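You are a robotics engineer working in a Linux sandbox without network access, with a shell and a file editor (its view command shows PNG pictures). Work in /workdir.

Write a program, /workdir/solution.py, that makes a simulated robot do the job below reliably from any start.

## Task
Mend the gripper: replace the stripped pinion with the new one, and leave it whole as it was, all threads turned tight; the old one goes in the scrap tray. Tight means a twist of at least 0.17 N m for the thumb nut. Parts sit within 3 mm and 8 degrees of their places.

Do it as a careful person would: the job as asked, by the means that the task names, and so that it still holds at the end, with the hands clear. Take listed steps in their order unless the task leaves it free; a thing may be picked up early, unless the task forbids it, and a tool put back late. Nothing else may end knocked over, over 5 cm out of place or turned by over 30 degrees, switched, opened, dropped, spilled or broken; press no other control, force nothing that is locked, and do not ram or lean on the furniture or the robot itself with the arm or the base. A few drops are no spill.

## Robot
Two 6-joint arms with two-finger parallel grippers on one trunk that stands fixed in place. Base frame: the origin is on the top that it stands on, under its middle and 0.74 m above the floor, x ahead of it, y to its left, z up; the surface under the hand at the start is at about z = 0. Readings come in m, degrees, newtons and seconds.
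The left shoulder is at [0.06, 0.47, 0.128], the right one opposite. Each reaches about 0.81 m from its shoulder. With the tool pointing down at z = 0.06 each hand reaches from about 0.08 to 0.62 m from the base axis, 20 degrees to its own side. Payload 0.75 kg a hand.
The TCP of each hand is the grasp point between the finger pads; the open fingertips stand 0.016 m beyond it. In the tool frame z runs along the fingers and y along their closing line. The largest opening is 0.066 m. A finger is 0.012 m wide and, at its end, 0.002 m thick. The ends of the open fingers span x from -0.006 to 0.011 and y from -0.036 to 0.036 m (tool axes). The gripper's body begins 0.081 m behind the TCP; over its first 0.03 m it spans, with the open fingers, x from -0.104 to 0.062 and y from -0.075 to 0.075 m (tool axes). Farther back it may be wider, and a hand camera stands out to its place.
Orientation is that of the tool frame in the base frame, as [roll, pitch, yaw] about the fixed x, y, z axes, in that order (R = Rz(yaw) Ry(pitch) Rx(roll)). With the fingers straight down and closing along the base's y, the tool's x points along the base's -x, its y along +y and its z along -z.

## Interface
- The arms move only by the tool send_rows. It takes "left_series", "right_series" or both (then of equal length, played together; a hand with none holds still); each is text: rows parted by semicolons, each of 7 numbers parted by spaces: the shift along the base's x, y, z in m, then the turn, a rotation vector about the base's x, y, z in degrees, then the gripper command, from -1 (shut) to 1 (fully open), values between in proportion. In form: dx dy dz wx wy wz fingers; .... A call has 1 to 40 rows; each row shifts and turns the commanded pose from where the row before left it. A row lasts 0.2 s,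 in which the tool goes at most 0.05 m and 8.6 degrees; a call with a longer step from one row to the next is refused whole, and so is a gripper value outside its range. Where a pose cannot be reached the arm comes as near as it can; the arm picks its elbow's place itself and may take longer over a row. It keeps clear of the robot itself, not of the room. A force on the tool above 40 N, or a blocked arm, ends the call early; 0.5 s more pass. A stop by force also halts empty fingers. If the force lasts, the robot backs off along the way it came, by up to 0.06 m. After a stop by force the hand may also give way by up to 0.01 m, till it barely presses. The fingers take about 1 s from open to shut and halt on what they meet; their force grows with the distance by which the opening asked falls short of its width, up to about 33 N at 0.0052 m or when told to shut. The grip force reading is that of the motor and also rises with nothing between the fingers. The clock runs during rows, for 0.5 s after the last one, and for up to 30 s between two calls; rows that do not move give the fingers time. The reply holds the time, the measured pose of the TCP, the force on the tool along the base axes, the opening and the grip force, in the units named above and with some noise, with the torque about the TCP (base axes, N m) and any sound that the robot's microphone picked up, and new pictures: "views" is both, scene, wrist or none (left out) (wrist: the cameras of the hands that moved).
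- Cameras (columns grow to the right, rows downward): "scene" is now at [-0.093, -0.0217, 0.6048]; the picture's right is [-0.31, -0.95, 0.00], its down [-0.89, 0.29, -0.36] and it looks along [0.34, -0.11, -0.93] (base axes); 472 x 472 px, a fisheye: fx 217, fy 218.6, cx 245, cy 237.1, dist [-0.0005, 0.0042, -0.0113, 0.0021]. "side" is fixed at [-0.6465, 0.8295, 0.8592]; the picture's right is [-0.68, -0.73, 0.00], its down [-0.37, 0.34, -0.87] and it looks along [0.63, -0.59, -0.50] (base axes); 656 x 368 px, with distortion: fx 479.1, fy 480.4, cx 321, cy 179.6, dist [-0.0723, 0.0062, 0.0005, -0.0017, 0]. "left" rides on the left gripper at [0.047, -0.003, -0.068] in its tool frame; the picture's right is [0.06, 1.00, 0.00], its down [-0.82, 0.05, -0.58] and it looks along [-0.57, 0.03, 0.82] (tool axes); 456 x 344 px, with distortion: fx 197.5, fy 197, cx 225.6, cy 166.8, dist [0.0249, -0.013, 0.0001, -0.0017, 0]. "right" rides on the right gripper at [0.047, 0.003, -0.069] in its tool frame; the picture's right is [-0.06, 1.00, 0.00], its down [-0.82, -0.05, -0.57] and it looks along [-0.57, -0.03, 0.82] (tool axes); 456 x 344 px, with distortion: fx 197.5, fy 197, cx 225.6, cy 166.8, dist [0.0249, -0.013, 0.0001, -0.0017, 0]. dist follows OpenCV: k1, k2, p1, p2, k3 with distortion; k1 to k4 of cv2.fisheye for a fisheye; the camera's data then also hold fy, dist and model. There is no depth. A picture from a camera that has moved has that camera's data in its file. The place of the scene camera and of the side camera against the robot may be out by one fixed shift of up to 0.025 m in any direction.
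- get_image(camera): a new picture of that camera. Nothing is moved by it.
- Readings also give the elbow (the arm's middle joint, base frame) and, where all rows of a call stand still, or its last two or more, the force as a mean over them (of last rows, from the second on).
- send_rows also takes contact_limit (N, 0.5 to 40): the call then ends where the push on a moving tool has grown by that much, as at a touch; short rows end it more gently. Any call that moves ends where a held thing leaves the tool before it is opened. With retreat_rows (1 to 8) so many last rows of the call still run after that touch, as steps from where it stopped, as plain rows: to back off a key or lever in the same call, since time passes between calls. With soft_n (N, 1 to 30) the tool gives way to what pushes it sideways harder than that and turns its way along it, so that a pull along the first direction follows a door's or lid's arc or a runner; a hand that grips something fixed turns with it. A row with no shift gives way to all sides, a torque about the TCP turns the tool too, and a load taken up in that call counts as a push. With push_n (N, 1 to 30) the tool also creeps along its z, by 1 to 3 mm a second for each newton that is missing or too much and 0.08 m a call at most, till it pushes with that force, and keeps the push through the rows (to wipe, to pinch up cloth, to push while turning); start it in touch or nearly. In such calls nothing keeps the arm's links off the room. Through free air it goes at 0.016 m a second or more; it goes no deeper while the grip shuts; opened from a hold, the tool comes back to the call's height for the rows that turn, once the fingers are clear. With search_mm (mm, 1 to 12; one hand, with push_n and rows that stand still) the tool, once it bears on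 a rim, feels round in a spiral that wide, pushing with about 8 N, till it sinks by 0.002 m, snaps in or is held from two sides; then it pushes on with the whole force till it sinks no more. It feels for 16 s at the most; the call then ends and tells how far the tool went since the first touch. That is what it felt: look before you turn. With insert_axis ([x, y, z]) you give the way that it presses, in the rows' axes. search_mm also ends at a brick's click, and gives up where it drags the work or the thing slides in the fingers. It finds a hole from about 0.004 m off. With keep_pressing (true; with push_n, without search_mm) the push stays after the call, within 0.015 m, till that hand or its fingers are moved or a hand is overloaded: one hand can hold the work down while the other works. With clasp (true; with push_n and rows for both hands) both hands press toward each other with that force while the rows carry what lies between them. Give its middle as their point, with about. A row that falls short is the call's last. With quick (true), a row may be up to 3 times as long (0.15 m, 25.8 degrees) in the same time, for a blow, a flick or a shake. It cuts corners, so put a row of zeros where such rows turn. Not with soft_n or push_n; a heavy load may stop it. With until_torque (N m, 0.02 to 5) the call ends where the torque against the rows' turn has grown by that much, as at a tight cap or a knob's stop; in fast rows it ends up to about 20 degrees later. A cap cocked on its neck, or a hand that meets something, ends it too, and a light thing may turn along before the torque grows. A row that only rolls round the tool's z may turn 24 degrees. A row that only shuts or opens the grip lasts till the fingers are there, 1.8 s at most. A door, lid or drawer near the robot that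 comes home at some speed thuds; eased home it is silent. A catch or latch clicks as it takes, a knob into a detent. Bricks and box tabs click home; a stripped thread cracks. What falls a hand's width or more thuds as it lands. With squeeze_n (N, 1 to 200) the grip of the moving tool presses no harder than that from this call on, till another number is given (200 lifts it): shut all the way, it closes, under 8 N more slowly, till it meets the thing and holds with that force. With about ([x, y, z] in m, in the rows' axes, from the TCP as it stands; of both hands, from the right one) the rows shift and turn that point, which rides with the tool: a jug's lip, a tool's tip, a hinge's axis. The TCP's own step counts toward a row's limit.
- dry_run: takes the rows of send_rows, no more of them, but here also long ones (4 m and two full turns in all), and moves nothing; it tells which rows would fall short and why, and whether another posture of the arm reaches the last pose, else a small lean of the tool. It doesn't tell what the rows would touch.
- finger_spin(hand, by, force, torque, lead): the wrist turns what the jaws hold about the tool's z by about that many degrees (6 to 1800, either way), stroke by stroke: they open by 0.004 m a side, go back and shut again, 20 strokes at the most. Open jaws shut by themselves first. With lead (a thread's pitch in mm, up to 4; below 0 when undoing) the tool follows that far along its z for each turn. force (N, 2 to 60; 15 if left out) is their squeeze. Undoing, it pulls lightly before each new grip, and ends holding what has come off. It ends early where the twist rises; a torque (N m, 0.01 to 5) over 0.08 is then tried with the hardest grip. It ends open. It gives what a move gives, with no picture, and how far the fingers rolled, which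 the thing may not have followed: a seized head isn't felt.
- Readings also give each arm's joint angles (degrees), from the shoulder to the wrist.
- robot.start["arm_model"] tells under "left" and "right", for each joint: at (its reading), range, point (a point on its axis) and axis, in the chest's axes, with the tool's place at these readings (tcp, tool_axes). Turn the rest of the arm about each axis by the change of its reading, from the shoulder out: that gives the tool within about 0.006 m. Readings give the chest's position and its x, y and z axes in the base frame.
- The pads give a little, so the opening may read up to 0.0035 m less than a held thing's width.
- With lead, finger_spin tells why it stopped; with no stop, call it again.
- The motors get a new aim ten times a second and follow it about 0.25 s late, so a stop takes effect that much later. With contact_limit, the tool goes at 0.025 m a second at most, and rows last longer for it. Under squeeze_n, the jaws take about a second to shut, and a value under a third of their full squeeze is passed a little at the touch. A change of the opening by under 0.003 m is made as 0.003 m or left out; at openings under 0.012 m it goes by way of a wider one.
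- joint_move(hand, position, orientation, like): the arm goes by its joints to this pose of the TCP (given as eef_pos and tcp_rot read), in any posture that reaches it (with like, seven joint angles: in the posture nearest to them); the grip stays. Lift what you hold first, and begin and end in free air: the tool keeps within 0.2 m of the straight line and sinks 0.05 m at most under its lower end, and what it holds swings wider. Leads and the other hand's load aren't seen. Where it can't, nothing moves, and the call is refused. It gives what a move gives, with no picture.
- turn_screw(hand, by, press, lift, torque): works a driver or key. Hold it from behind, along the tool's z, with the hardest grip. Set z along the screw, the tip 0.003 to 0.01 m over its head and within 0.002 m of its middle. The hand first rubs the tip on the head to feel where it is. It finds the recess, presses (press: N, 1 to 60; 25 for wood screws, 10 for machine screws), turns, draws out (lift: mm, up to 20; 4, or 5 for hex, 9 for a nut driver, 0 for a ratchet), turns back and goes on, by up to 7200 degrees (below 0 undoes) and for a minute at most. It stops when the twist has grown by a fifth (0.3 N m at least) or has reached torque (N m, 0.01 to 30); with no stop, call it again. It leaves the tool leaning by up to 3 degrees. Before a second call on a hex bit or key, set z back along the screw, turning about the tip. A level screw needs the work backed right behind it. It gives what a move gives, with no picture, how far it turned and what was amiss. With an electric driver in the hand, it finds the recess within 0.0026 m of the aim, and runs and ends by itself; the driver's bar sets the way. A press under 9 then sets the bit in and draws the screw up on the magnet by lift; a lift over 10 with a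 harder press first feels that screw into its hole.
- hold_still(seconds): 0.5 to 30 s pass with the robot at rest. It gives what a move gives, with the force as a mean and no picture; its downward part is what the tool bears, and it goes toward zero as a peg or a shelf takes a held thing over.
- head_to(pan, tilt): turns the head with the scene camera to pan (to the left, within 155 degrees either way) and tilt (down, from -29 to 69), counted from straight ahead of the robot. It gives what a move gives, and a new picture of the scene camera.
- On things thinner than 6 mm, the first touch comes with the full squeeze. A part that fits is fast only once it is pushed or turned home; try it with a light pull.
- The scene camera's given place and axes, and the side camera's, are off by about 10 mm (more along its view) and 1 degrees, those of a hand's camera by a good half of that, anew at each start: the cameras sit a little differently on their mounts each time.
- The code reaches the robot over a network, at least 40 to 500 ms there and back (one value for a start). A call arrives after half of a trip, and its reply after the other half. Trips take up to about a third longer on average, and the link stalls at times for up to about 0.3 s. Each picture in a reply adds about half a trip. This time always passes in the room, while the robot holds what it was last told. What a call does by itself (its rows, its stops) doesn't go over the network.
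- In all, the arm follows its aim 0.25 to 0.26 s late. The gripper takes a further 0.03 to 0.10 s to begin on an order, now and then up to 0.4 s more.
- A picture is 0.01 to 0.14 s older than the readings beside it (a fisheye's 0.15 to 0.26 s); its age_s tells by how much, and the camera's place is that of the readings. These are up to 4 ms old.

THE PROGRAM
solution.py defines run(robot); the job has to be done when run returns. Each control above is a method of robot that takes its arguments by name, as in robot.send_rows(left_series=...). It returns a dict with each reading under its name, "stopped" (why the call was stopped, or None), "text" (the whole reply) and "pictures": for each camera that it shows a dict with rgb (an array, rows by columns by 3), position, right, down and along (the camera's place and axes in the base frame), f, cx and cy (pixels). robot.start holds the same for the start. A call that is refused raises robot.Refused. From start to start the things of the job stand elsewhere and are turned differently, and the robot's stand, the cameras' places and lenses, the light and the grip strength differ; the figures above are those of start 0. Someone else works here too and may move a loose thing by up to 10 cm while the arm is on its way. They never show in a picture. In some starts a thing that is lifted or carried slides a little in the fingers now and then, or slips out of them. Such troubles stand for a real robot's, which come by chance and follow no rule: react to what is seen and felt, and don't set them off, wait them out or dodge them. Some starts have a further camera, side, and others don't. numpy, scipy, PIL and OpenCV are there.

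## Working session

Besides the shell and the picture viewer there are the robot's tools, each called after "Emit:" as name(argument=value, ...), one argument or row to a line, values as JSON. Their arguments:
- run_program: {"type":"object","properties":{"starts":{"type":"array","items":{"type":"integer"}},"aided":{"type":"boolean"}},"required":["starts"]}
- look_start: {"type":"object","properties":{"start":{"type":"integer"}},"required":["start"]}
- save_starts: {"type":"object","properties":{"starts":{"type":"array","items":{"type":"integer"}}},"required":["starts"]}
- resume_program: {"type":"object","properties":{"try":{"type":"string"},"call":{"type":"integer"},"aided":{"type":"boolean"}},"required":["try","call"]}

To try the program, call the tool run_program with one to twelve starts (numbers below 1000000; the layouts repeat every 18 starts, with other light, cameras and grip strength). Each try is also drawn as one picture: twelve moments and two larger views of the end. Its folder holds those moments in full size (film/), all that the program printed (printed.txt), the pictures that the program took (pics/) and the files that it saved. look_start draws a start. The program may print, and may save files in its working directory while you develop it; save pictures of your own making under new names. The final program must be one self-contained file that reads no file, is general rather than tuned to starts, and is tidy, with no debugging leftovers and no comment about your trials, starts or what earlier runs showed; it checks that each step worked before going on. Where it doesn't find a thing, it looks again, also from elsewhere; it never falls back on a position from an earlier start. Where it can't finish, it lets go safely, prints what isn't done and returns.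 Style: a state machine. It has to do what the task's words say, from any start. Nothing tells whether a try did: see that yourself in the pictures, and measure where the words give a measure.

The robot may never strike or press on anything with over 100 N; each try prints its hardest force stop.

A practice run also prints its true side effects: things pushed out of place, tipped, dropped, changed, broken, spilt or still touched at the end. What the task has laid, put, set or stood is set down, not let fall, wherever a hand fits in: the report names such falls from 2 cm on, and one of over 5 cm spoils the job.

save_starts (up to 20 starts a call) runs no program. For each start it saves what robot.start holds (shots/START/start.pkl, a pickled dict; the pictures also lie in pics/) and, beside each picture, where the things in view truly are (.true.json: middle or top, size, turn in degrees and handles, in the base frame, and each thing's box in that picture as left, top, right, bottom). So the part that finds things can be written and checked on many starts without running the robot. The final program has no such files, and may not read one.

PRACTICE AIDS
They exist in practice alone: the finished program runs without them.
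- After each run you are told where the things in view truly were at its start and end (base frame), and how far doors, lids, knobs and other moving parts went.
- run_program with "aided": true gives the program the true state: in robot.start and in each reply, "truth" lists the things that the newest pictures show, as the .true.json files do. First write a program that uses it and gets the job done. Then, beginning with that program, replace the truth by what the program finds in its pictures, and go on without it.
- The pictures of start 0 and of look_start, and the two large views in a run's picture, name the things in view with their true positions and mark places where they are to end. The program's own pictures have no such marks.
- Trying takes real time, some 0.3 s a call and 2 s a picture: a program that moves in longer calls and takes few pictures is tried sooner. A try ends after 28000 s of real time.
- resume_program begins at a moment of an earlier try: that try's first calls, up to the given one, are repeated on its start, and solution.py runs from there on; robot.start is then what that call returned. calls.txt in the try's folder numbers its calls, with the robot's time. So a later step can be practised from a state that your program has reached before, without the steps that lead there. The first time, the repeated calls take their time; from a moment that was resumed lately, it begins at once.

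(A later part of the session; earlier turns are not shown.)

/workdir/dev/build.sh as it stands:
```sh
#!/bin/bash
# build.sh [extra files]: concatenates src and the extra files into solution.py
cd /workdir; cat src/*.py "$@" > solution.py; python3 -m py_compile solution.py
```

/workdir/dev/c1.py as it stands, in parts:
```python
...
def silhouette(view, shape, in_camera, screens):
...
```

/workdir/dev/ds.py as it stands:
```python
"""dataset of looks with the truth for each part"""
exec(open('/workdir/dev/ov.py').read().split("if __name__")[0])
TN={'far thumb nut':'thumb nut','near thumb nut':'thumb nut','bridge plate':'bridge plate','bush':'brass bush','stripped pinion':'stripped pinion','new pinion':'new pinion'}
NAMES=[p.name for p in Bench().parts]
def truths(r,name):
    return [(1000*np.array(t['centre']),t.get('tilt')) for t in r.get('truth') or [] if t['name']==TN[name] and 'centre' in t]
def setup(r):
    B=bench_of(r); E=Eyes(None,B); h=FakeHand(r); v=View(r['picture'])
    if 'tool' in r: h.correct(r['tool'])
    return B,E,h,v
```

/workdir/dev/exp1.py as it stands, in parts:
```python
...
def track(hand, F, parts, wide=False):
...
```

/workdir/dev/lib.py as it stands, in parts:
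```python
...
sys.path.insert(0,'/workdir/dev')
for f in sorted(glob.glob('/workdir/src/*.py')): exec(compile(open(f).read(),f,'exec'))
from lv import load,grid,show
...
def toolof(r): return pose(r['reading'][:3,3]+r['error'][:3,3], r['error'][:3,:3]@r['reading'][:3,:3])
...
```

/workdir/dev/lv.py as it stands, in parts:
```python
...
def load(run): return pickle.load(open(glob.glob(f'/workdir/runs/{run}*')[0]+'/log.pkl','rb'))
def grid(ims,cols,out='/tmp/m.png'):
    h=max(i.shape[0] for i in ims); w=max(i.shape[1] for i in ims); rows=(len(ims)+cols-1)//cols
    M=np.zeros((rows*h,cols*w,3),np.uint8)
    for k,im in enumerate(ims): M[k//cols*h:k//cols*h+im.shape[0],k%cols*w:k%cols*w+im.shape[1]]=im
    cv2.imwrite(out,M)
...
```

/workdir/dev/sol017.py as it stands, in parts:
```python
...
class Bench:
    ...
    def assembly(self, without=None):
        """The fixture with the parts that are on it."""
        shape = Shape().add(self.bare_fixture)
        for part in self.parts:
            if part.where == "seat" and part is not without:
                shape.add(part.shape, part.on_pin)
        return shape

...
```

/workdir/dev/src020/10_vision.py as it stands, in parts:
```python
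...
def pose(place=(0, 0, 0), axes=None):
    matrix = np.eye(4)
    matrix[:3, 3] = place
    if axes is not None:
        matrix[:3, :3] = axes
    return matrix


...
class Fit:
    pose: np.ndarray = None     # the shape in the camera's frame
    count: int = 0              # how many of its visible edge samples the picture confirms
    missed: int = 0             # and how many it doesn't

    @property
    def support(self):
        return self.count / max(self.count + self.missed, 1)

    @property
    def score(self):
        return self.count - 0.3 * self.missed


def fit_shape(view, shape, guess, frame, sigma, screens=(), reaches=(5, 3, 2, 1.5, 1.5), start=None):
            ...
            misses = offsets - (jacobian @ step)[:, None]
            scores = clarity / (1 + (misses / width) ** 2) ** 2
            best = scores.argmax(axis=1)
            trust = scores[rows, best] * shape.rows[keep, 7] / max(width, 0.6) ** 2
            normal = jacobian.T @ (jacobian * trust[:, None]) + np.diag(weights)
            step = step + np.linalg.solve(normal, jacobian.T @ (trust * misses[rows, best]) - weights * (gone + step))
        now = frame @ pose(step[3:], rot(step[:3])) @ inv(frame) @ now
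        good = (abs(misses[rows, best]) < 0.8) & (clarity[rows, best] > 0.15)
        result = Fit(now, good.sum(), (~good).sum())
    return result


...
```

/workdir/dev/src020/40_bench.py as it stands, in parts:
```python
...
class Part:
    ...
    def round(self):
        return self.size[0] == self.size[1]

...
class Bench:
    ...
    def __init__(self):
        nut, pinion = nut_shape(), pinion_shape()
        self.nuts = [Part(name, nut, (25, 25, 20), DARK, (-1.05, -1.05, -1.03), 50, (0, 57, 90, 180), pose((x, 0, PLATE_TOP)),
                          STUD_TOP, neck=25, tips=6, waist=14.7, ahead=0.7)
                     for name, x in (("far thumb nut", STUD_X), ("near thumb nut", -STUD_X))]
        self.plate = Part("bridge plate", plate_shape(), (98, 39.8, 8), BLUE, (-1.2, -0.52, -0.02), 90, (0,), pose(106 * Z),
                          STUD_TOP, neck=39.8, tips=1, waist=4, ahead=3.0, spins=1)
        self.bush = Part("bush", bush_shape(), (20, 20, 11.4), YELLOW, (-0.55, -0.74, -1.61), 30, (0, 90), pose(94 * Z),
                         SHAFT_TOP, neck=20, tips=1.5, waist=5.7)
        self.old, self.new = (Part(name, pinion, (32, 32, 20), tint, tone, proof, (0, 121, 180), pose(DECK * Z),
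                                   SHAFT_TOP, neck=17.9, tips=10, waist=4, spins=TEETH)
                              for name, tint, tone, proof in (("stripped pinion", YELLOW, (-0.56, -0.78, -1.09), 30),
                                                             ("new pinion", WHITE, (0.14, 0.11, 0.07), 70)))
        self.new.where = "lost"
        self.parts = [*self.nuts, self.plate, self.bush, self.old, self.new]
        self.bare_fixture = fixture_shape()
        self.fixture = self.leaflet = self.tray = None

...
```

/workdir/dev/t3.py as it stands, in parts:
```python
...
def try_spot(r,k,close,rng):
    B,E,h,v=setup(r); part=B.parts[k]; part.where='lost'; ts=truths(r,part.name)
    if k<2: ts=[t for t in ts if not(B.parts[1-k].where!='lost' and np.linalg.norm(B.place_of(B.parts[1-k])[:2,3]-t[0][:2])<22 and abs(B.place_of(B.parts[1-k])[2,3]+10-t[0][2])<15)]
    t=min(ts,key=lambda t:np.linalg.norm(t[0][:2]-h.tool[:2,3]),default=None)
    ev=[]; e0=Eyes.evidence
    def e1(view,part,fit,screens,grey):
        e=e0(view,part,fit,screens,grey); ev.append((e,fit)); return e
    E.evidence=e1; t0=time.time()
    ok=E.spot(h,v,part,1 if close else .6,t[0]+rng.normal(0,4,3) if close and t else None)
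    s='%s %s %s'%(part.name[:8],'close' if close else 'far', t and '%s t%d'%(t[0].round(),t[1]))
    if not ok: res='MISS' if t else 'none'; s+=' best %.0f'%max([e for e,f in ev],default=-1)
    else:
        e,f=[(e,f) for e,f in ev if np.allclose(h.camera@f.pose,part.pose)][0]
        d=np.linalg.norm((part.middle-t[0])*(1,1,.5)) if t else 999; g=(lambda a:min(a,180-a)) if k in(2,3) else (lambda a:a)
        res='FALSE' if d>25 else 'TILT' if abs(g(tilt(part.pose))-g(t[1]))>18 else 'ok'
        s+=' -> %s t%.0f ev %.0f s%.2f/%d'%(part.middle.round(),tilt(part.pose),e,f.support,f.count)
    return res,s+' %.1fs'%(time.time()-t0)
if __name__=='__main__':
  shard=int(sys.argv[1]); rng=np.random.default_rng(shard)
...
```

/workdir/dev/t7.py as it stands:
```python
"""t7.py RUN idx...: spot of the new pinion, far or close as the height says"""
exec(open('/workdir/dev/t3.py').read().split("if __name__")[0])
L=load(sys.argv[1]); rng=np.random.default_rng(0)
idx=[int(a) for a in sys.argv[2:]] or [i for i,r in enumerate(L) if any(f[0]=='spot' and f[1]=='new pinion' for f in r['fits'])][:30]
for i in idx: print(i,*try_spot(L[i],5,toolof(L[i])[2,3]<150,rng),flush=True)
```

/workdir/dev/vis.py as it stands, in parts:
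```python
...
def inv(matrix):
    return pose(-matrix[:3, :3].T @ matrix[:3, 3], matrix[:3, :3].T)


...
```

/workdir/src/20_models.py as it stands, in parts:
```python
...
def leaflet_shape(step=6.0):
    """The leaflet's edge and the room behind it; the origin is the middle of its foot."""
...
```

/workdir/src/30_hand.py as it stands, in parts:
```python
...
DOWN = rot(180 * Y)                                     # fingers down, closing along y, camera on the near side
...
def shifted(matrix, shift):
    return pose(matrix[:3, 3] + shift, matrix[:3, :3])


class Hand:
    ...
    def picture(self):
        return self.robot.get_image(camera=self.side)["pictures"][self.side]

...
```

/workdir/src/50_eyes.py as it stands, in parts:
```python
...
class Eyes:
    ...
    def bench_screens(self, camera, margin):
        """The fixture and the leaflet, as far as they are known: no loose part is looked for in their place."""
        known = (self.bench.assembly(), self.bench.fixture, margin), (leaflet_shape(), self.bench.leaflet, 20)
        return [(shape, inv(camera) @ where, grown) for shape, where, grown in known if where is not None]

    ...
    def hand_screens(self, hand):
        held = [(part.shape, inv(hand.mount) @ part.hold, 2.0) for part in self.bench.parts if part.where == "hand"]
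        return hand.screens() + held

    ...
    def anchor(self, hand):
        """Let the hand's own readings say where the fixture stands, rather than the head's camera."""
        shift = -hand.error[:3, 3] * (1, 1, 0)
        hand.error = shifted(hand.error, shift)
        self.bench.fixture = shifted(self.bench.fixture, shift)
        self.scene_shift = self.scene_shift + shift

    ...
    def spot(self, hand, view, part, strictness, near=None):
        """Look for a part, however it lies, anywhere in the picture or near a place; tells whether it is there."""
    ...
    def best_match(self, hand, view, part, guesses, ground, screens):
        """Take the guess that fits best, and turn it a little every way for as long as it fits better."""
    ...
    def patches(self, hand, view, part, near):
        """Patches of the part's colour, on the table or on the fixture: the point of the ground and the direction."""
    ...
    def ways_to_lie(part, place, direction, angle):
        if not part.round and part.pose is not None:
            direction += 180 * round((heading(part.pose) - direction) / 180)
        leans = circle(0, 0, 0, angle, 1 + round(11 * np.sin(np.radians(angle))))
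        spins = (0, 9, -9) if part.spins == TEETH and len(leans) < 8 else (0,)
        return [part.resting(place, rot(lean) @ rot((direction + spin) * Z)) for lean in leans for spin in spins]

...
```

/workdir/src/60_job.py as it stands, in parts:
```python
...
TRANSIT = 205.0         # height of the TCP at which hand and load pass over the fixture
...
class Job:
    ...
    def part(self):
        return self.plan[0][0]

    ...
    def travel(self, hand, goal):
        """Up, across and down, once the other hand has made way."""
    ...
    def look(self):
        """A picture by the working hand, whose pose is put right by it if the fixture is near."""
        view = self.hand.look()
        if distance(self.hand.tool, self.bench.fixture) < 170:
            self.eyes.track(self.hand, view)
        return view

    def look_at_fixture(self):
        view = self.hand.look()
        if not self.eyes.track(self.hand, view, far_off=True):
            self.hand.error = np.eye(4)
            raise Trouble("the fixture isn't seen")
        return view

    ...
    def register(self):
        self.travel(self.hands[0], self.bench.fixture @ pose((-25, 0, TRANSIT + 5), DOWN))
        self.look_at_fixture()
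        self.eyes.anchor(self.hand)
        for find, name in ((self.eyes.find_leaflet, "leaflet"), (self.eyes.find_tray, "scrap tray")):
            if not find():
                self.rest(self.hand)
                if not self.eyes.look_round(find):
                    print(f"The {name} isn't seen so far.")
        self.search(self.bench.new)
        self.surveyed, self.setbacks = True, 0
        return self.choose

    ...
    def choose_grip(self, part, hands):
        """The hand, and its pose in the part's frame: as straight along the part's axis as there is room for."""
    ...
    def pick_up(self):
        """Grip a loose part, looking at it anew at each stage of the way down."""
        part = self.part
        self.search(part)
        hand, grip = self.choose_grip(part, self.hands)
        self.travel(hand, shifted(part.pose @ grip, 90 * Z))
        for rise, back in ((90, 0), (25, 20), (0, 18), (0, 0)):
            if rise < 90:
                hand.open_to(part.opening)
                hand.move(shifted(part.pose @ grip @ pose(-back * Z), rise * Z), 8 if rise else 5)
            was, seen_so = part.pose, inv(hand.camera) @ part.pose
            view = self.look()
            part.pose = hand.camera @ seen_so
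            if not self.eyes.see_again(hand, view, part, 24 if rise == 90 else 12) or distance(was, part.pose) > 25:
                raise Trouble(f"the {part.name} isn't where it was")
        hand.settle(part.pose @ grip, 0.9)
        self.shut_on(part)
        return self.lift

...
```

```bash
cd /workdir && export OPENBLAS_NUM_THREADS=1 && cat > dev/t8.py <<'EOF'
"""t8.py RUN idx...: pictures of spot results"""
exec(open('/workdir/dev/t3.py').read().split("if __name__")[0])
L=load(sys.argv[1]); ims=[]
for i in map(int,sys.argv[2:]):
    r=L[i]; B,E,h,v=setup(r); part=B.new; part.where='lost'; close=toolof(r)[2,3]<150
    near=part.middle if close else None
    P=list(E.patches(h,v,part,near)); ok=E.spot(h,v,part,.3,near); print(i,ok,[np.round(p[0]) for p in P])
    ims.append(picture(r,1.2,0,[(part.shape,inv(h.camera)@part.pose,(255,0,255))]*ok+[(leaflet_shape(),inv(h.camera)@B.leaflet,(255,0,0))],logged=False))
grid(ims,3)
EOF
python3 dev/t8.py 020_start204 26 13 16 8 4 23
```

```text
26 True [array([ 413., -157.,    0.]), array([363., -52.,   0.]), array([ 413., -146.,    0.]), array([421., 177.,   0.])]
13 True [array([105.,  41.,   0.]), array([199., -82.,   0.]), array([107.,  45.,   0.]), array([107.,  45.,   0.]), array([235.,  -9.,  76.]), array([236.,  83.,  76.]), array([227.,  -9.,  76.]), array([161., -52.,  76.]), array([207.,  56., 114.]), array([215.,   3., 114.]), array([212.,   4., 114.]), array([213.,  56., 114.])]
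16 True [array([ 269., -153.,    0.]), array([ 269., -158.,    0.]), array([122., -80.,   0.]), array([155., 247.,   0.]), array([166., 103.,  76.]), array([239., -24.,  76.]), array([212.,  -5.,  76.]), array([177., -53.,  76.]), array([236.,   4., 114.])]
8 False [array([281.,  17.,   0.])]
4 True [array([242., -48.,   0.]), array([ 310., -316.,    0.]), array([ 414., -166.,    0.]), array([ 190., -288.,    0.])]
23 True [array([101.,  10.,   0.]), array([ 19., 323.,   0.]), array([130.,  75.,   0.]), array([148., 236.,   0.]), array([172.,  95.,  76.]), array([235.,  56.,  76.]), array([183.,  89.,  76.]), array([240.,  58., 114.])]
```

View /tmp/m.png

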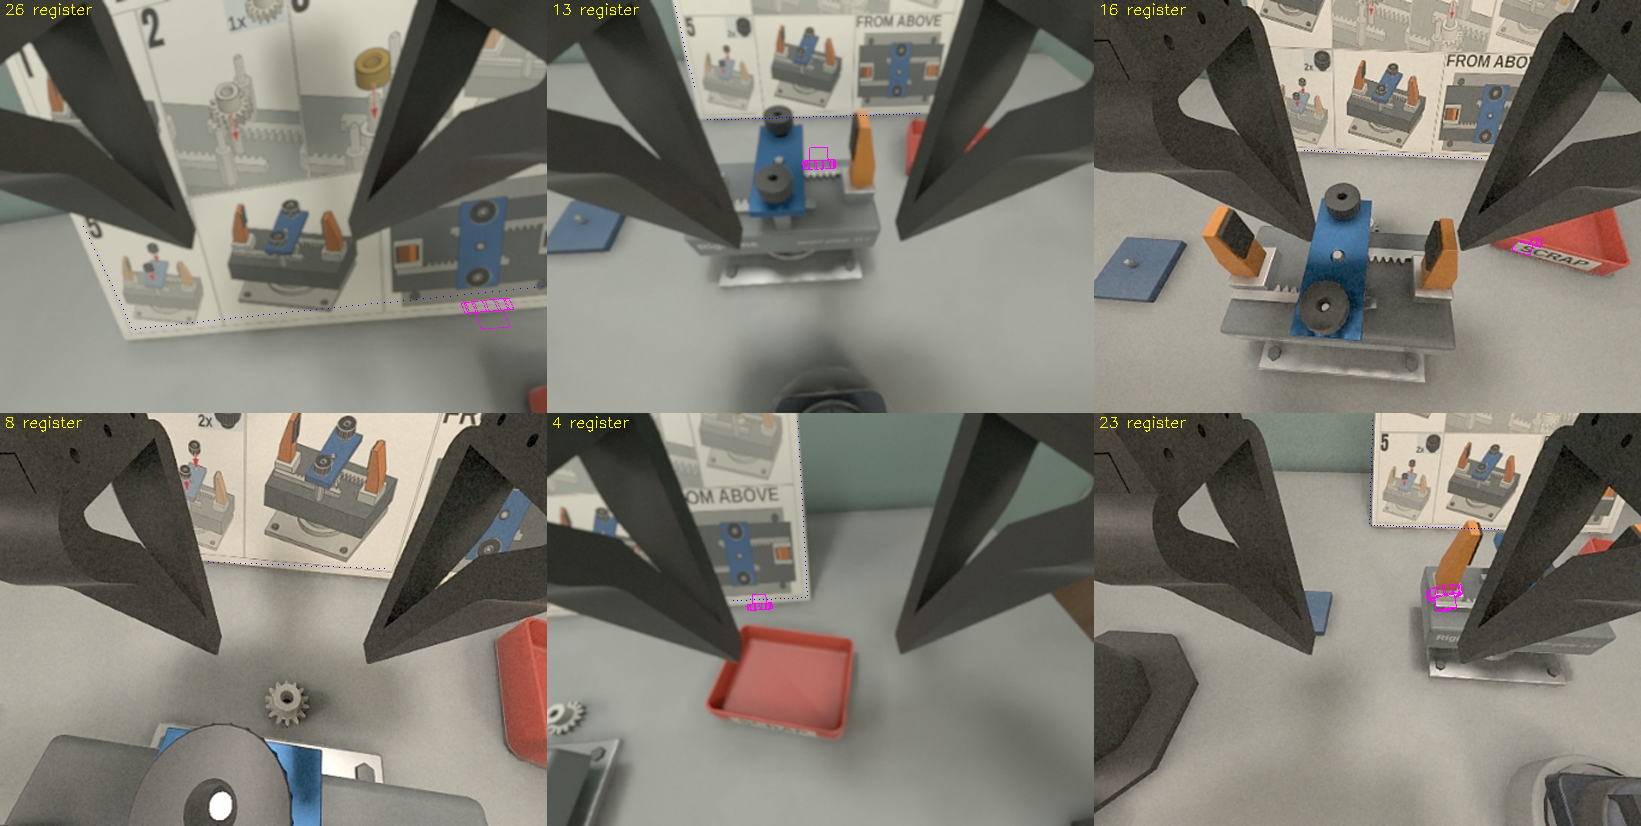

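```bash
cd /workdir && export OPENBLAS_NUM_THREADS=1 && grep -n -A6 "look 8 " runs/020_start204/log.txt | cut -c1-200; cat > /tmp/d.py <<'EOF'
exec(open('/workdir/dev/t3.py').read().split("if __name__")[0])
L=load('020_start204'); r=L[8]; B,E,h,v=setup(r); part=B.new; part.where='lost'
print(h.tool, h.camera)
screens=E.hand_screens(h)+E.bench_screens(h.camera,1.5)
fit,found=E.best_match(h,v,part,E.ways_to_lie(part,(281,17,0),0,0),0,screens); print(fit.support,fit.count,found)
inner,band=silhouette(v,part.shape,fit.pose,screens); print(len(inner),len(band))
grid([picture(r,2,0,[(part.shape,fit.pose,(255,0,255)),(B.assembly(),inv(h.camera)@B.fixture,(0,255,0))],logged=False)],1)
EOF
python3 /tmp/d.py
```

```text
80:  look 8 left t 147.1
81-    truth [('new pinio', [279, 19, 10], -83.0, 0), ('brass bus', [190, 30, 100], -90.0, 0), ('bridge pl', [190, 30, 110], -90.0, 0), ('thumb nut', [154, 30, 124], -90.0, 0), ('thumb nut', [226, 30,
82-    track  False [((0.8), np.int64(195)), ((0.1), np.int64(19))] 2 err [0. 0. 0.] [0. 0. 0.] 0.1s
83-    spot new pinion False [] 0 at [280.98  16.96 -10.81] tilt 2.0 yaw 106.3 0.2s
84-    t 149.1 l p [285.2  16.7  94.7] r [-0.  -0.1 -0.4] gap 66.0 gf 0.0 F [3.6, -5.6, 0.6] tw -0.03 q5 63.2 
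85-    t 152.3 l p [283.6  17.7 203.2] r [ 0.2 -0.1 -0.3] gap 66.0 gf 0.2 F [-1.7, 3.3, -1.6] tw -0.03 q5 63.4 
86-    t 154.8 l p [199.8 -15.2 205.3] r [-0.3  0.1 -0.1] gap 66.0 gf 0.0 F [-5.4, 21.2, -11.8] tw -0.01 q5 73.7 
[[ -1.     0.01   0.   285.3 ]
 [  0.01   1.     0.    17.  ]
 [ -0.     0.    -1.    94.5 ]
 [  0.     0.     0.     1.  ]] [[ -0.06   0.82   0.58 227.66]
 [  1.     0.04   0.04  20.32]
 [  0.01   0.58  -0.82 174.04]
 [  0.     0.     0.     1.  ]]
0.774390243902439 127 [[  1.    -0.02  -0.05 280.8 ]
 [  0.02   1.    -0.03  17.54]
 [  0.05   0.03   1.    -1.99]
 [  0.     0.     0.     1.  ]]
0 0
```

View /tmp/m.png

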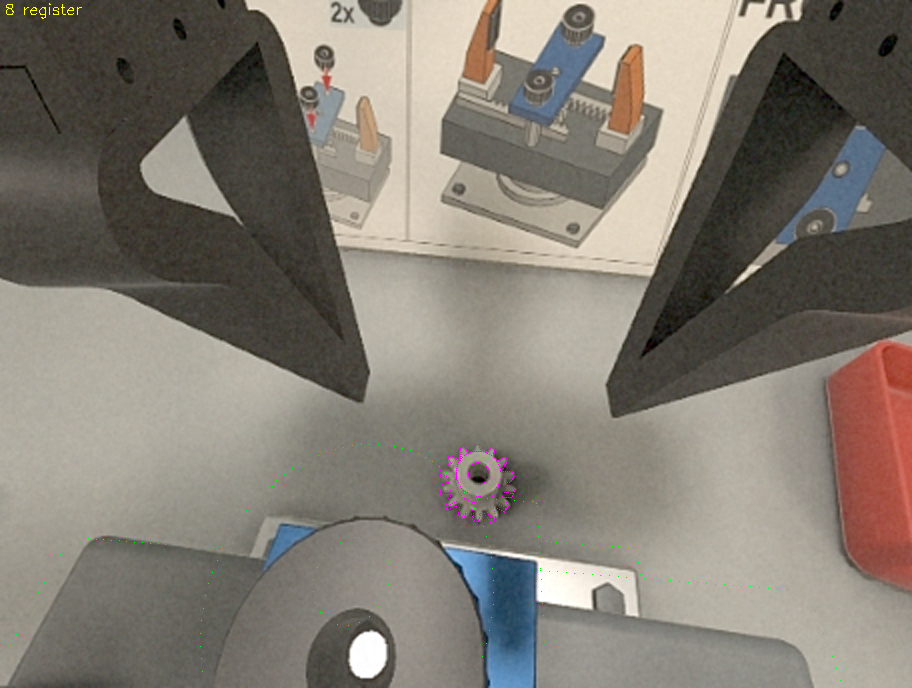

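```bash
cd /workdir && export OPENBLAS_NUM_THREADS=1 && cat > /tmp/sub.py <<'EOF'
def sub(path, old, new, n=1):
    s=open(path).read(); assert s.count(old)>=1, (path, old); assert n!=1 or s.count(old)==1, (path, old, s.count(old)); open(path,'w').write(s.replace(old,new))
V,M,C,H,B,E,J=['/workdir/src/'+x for x in ('10_vision.py','20_models.py','25_map.py','30_hand.py','40_bench.py','50_eyes.py','60_job.py')]
EOF
cp /tmp/sub.py dev/sub.py; python3 - <<'EOF'
exec(open('/workdir/dev/sub.py').read())
sub(V,'''    missed: int = 0             # and how many it doesn't
''','''    missed: int = 0             # and how many it doesn't
    distinct: int = 0           # the confirmed ones, with those that coincide in the picture counted once
''')
sub(V,"return self.count - 0.3 * self.missed","return 1.3 * self.distinct - 0.3 * self.missed")
sub(V,'''        result = Fit(now, good.sum(), (~good).sum())
''','''        cells = np.round(pixels[good] * points[:, 2].mean() / view.focal / shape.step) @ (1, 10000)
        result = Fit(now, good.sum(), (~good).sum(), len(np.unique(cells)))
''')
sub(J,'''        self.travel(self.hands[0], self.bench.fixture @ pose((-25, 0, TRANSIT + 5), DOWN))
        self.look_at_fixture()
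        self.eyes.anchor(self.hand)
''','''        self.travel(self.hands[0], self.bench.fixture @ pose((-25, 0, TRANSIT + 5), DOWN))
        self.look_at_fixture()
        self.eyes.anchor(self.hand)
''')
EOF
sed -i "s/s%.2f\/%d'%(part.middle.round(),tilt(part.pose),e,f.support,f.count)/s%.2f\/%d\/%d'%(part.middle.round(),tilt(part.pose),e,f.support,f.count,f.distinct)/" dev/t3.py; time bash dev/t3.sh close; cat /tmp/c.txt | awk '{print $1,$2,$3,$4,$5,$(NF-4),$(NF-2),$(NF-1)}' | column -c 200
```

```text
      5 MISS close
     74 ok close
116 87 MISS stripped close [ 148. -171.   13.] t121 best 9 4.9s
near  67 74 97 106 135 135 138 159 160 168
new  130 158 184 192 193 197 203 205 211 225 228 229 231 234 239 239 240 240 245 246 250 255 257 258 260 267 271 275 281 283
far  63 84 99 104 125 132 156 204
bush  68 80 100 106 108 109 131
stripped  66 100 115 120 122 139 152 189 199
bridge  256 263 265 268 271 287 312 319 330 369
real	3m56.693s
user	7m8.903s
sys	0m1.039s
bash: column: command not found
```

```bash
cd /workdir && export OPENBLAS_NUM_THREADS=1 && grep MISS /tmp/c.txt; grep "ok.*new" /tmp/c.txt | head -8; (python3 dev/t7.py 020_start204 4 8 12 13 14 16 18 23 26 34 35 36 37 38 39 > /tmp/a.txt 2>&1 &  python3 dev/t7.py 020_start204 96 98 100 101 103 105 198 214 223 230 > /tmp/b.txt 2>&1; wait); cat /tmp/a.txt /tmp/b.txt
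```

```text
116 87 MISS stripped close [ 148. -171.   13.] t121 best 9 4.9s
120 9 MISS new pini close [ 70. 240.  10.] t0 best 0 0.4s
120 22 MISS new pini close [ 70. 240.  10.] t0 best 0 4.1s
117 37 MISS far thum close [144.  60.  88.] t157 best 15 6.3s
123 37 MISS far thum close [ 129. -379.   12.] t90 best 47 2.4s
112 5 ok new pini close [238. 217.  10.] t0 -> [243. 220.   8.] t3 ev 239 s0.73/348/267 13.0s
112 16 ok new pini close [270. 337.  10.] t0 -> [272. 340.  10.] t2 ev 258 s0.71/357/269 10.3s
114 6 ok new pini close [279.  19.  10.] t0 -> [285.  18.   8.] t0 ev 130 s0.59/299/264 6.6s
116 6 ok new pini close [209. 324.  10.] t0 -> [211. 326.  10.] t3 ev 229 s0.74/341/254 7.6s
116 18 ok new pini close [ 94. 201.  10.] t0 -> [ 91. 201.  10.] t2 ev 211 s0.65/298/222 8.7s
118 5 ok new pini close [139. 240.  10.] t0 -> [132. 239.  10.] t1 ev 205 s0.66/334/260 8.3s
118 17 ok new pini close [107.  52.  10.] t180 -> [111.  48.   7.] t164 ev 193 s0.78/211/177 5.1s
120 5 ok new pini close [ 70. 240.  10.] t0 -> [ 75. 242.  10.] t2 ev 281 s0.78/360/269 8.6s
4 MISS new pini far [279.  19.  10.] t0 best 17 8.0s
8 MISS new pini close [279.  19.  10.] t0 best 0 2.8s
12 ok new pini close [279.  19.  10.] t0 -> [282.  18.  14.] t1 ev 158 s0.60/271/214 6.7s
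13 MISS new pini far [279.  19.  10.] t0 best 6 22.5s
14 ok new pini close [279.  19.  10.] t0 -> [285.  19.  10.] t1 ev 92 s0.51/251/223 6.8s
16 MISS new pini far [279.  19.  10.] t0 best 20 17.6s
18 MISS new pini far [279.  19.  10.] t0 best 18 18.2s
23 FALSE new pini far [279.  19.  10.] t0 -> [172. 102.  90.] t119 ev 66 s0.42/174/132 16.8s
26 MISS new pini far [279.  19.  10.] t0 best 25 7.4s
34 MISS new pini far [279.  19.  10.] t0 best 0 17.2s
35 MISS new pini far [279.  19.  10.] t0 best 0 13.4s
36 MISS new pini close [279.  19.  10.] t0 best 0 0.6s
37 ok new pini close [279.  19.  10.] t0 -> [284.  19.  10.] t2 ev 85 s0.44/225/192 5.2s
38 ok new pini close [279.  19.  10.] t0 -> [284.  18.   9.] t3 ev 79 s0.49/252/200 7.1s
39 ok new pini close [279.  19.  10.] t0 -> [283.  19.  12.] t3 ev 72 s0.47/244/193 7.5s
96 MISS new pini far [279.  19.  10.] t0 best 0 6.0s
98 MISS new pini far [279.  19.  10.] t0 best 0 5.5s
100 ok new pini far [279.  19.  10.] t0 -> [280.  16.   6.] t0 ev 185 s0.62/289/261 7.9s
101 ok new pini close [279.  19.  10.] t0 -> [283.  17.  11.] t2 ev 94 s0.48/250/201 5.5s
103 MISS new pini close [279.  19.  10.] t0 best 0 0.7s
105 MISS new pini far [279.  19.  10.] t0 best 0 5.5s
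198 MISS new pini far [279.  19.  10.] t0 best 0 1.7s
214 ok new pini far [279.  19.  10.] t0 -> [278.  23.   7.] t3 ev 107 s0.54/243/216 6.2s
223 MISS new pini far [279.  19.  10.] t0 best 0 5.9s
230 MISS new pini far [279.  19.  10.] t0 best 10 5.9s
```

```bash
cd /workdir && export OPENBLAS_NUM_THREADS=1 && python3 - <<'EOF'
exec(open('/workdir/dev/sub.py').read())
sub(B,"(0.14, 0.11, 0.07), 70)","(0.14, 0.11, 0.07), 60)")
sub(J,'''        self.travel(self.hands[0], self.bench.fixture @ pose((-25, 0, TRANSIT + 5), DOWN))
        self.look_at_fixture()
        self.eyes.anchor(self.hand)
''','''        right, left = self.hands
        vantage = pose((-25, 0, TRANSIT + 5), DOWN)
        self.travel(right, self.bench.fixture @ vantage)
        self.look_at_fixture()
        self.eyes.anchor(right)
''')
sub(J,'''                    print(f"The {name} isn't seen so far.")
''','''                    print(f"The {name} isn't seen so far.")
        self.travel(left, self.bench.fixture @ shifted(vantage, 30 * Y))
        self.eyes.track(left, left.look(), far_off=True)
''')
sub(J,"        hand, grip = self.choose_grip(part, self.hands)\n","        hand, grip = self.choose_grip(part, self.hands[:1] if self.goal == \"tray\" else self.hands)\n")
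EOF
dev/build.sh dev/log.py; cat dev/exp5.py
```

```text
# ---- data on dropped parts (practice only)
TN = {'far thumb nut': 'thumb nut', 'near thumb nut': 'thumb nut', 'bridge plate': 'bridge plate', 'bush': 'brass bush', 'stripped pinion': 'stripped pinion', 'new pinion': 'new pinion'}
def _drop(self):
    hand, part, B = self.hand, self.part, self.bench
    rng = np.random.default_rng(int(abs(B.fixture[0, 3] * 1000 + hand.reply['t'] * 10)))
    hand.move(at_height(hand.tool, TRANSIT), 12)
    where = self.free_spot(part); goal = where @ inv(part.hold)
    over_fixture = rng.random() < 0.35 and hand.side == 'right' and part is not B.plate
    if over_fixture: goal = pose(B.fixture[:3, 3] + (rng.uniform(-40, 40), rng.uniform(-50, 50), 0), DOWN)
    goal = at_height(goal, rng.uniform(175, 205) if over_fixture else rng.uniform(90, 205)) @ pose(axes=rot(rng.normal(0, 5) * Y))
    self.travel(hand, goal); hand.move(goal)
    hand.grip = 0.8; way = rng.normal(0, 3, 3) * (1, 1, 0)
    try: hand.send([np.r_[way, 0, 0, 0]] * 4)
    except Trouble: pass
    part.where, part.pose = 'lost', hand.tool @ part.hold
    note('DROP', part.name, 'from', hand.tool[:3, 3], over_fixture)
    STATE[0] = 'drop ' + part.name
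    self.look_down(part.middle[:2], TRANSIT - 25)
    truth = list(LOG[-1].get('truth') or [])
    self.rest(self.hand); self.eyes.overview()
    truth += self.robot.head_to(pan=0, tilt=69)['truth']
    known = [B.place_of(p)[:2, 3] for p in B.nuts if p is not part and p.where != 'lost' and part in B.nuts]
    ts = [t for t in truth if t['name'] == TN[part.name] and 'centre' in t]
    ts = [t for t in ts if all(np.linalg.norm(1000 * np.array(t['centre'][:2]) - k) > 22 for k in known)]
    note('LANDED', part.name, [(t['centre'], t['tilt']) for t in ts[:1]])
    if ts:
        c = 1000 * np.array(ts[0]['centre'])
        if c[2] > -20:
            part.pose = pose(c - part.size[2] / 2 * Z)
            self.look_down(c[:2] + rng.normal(0, 12, 2), TRANSIT - 25)
            self.look_down(c[:2] + rng.normal(0, 3, 2), c[2] + 55)
            part.where = 'loose'
    return self.step_done
Job.park = Job.scrap = _drop
_init = Job.__init__
def _init2(self, robot):
    _init(self, robot); B = self.bench
    self.plan = [(p, 'loose') for p in (B.new, *B.nuts, B.plate, B.bush, B.old)]
Job.__init__ = _init2
_spot = Eyes.spot
def _ways(part, place, direction):
    for angle in (0, 30):
        for lean in circle(0, 0, 0, angle, 1 + round(14 * np.sin(np.radians(angle)))):
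            yield part.resting(place, rot(lean) @ rot(direction * Z))
Eyes.ways_to_lie = staticmethod(_ways)
```

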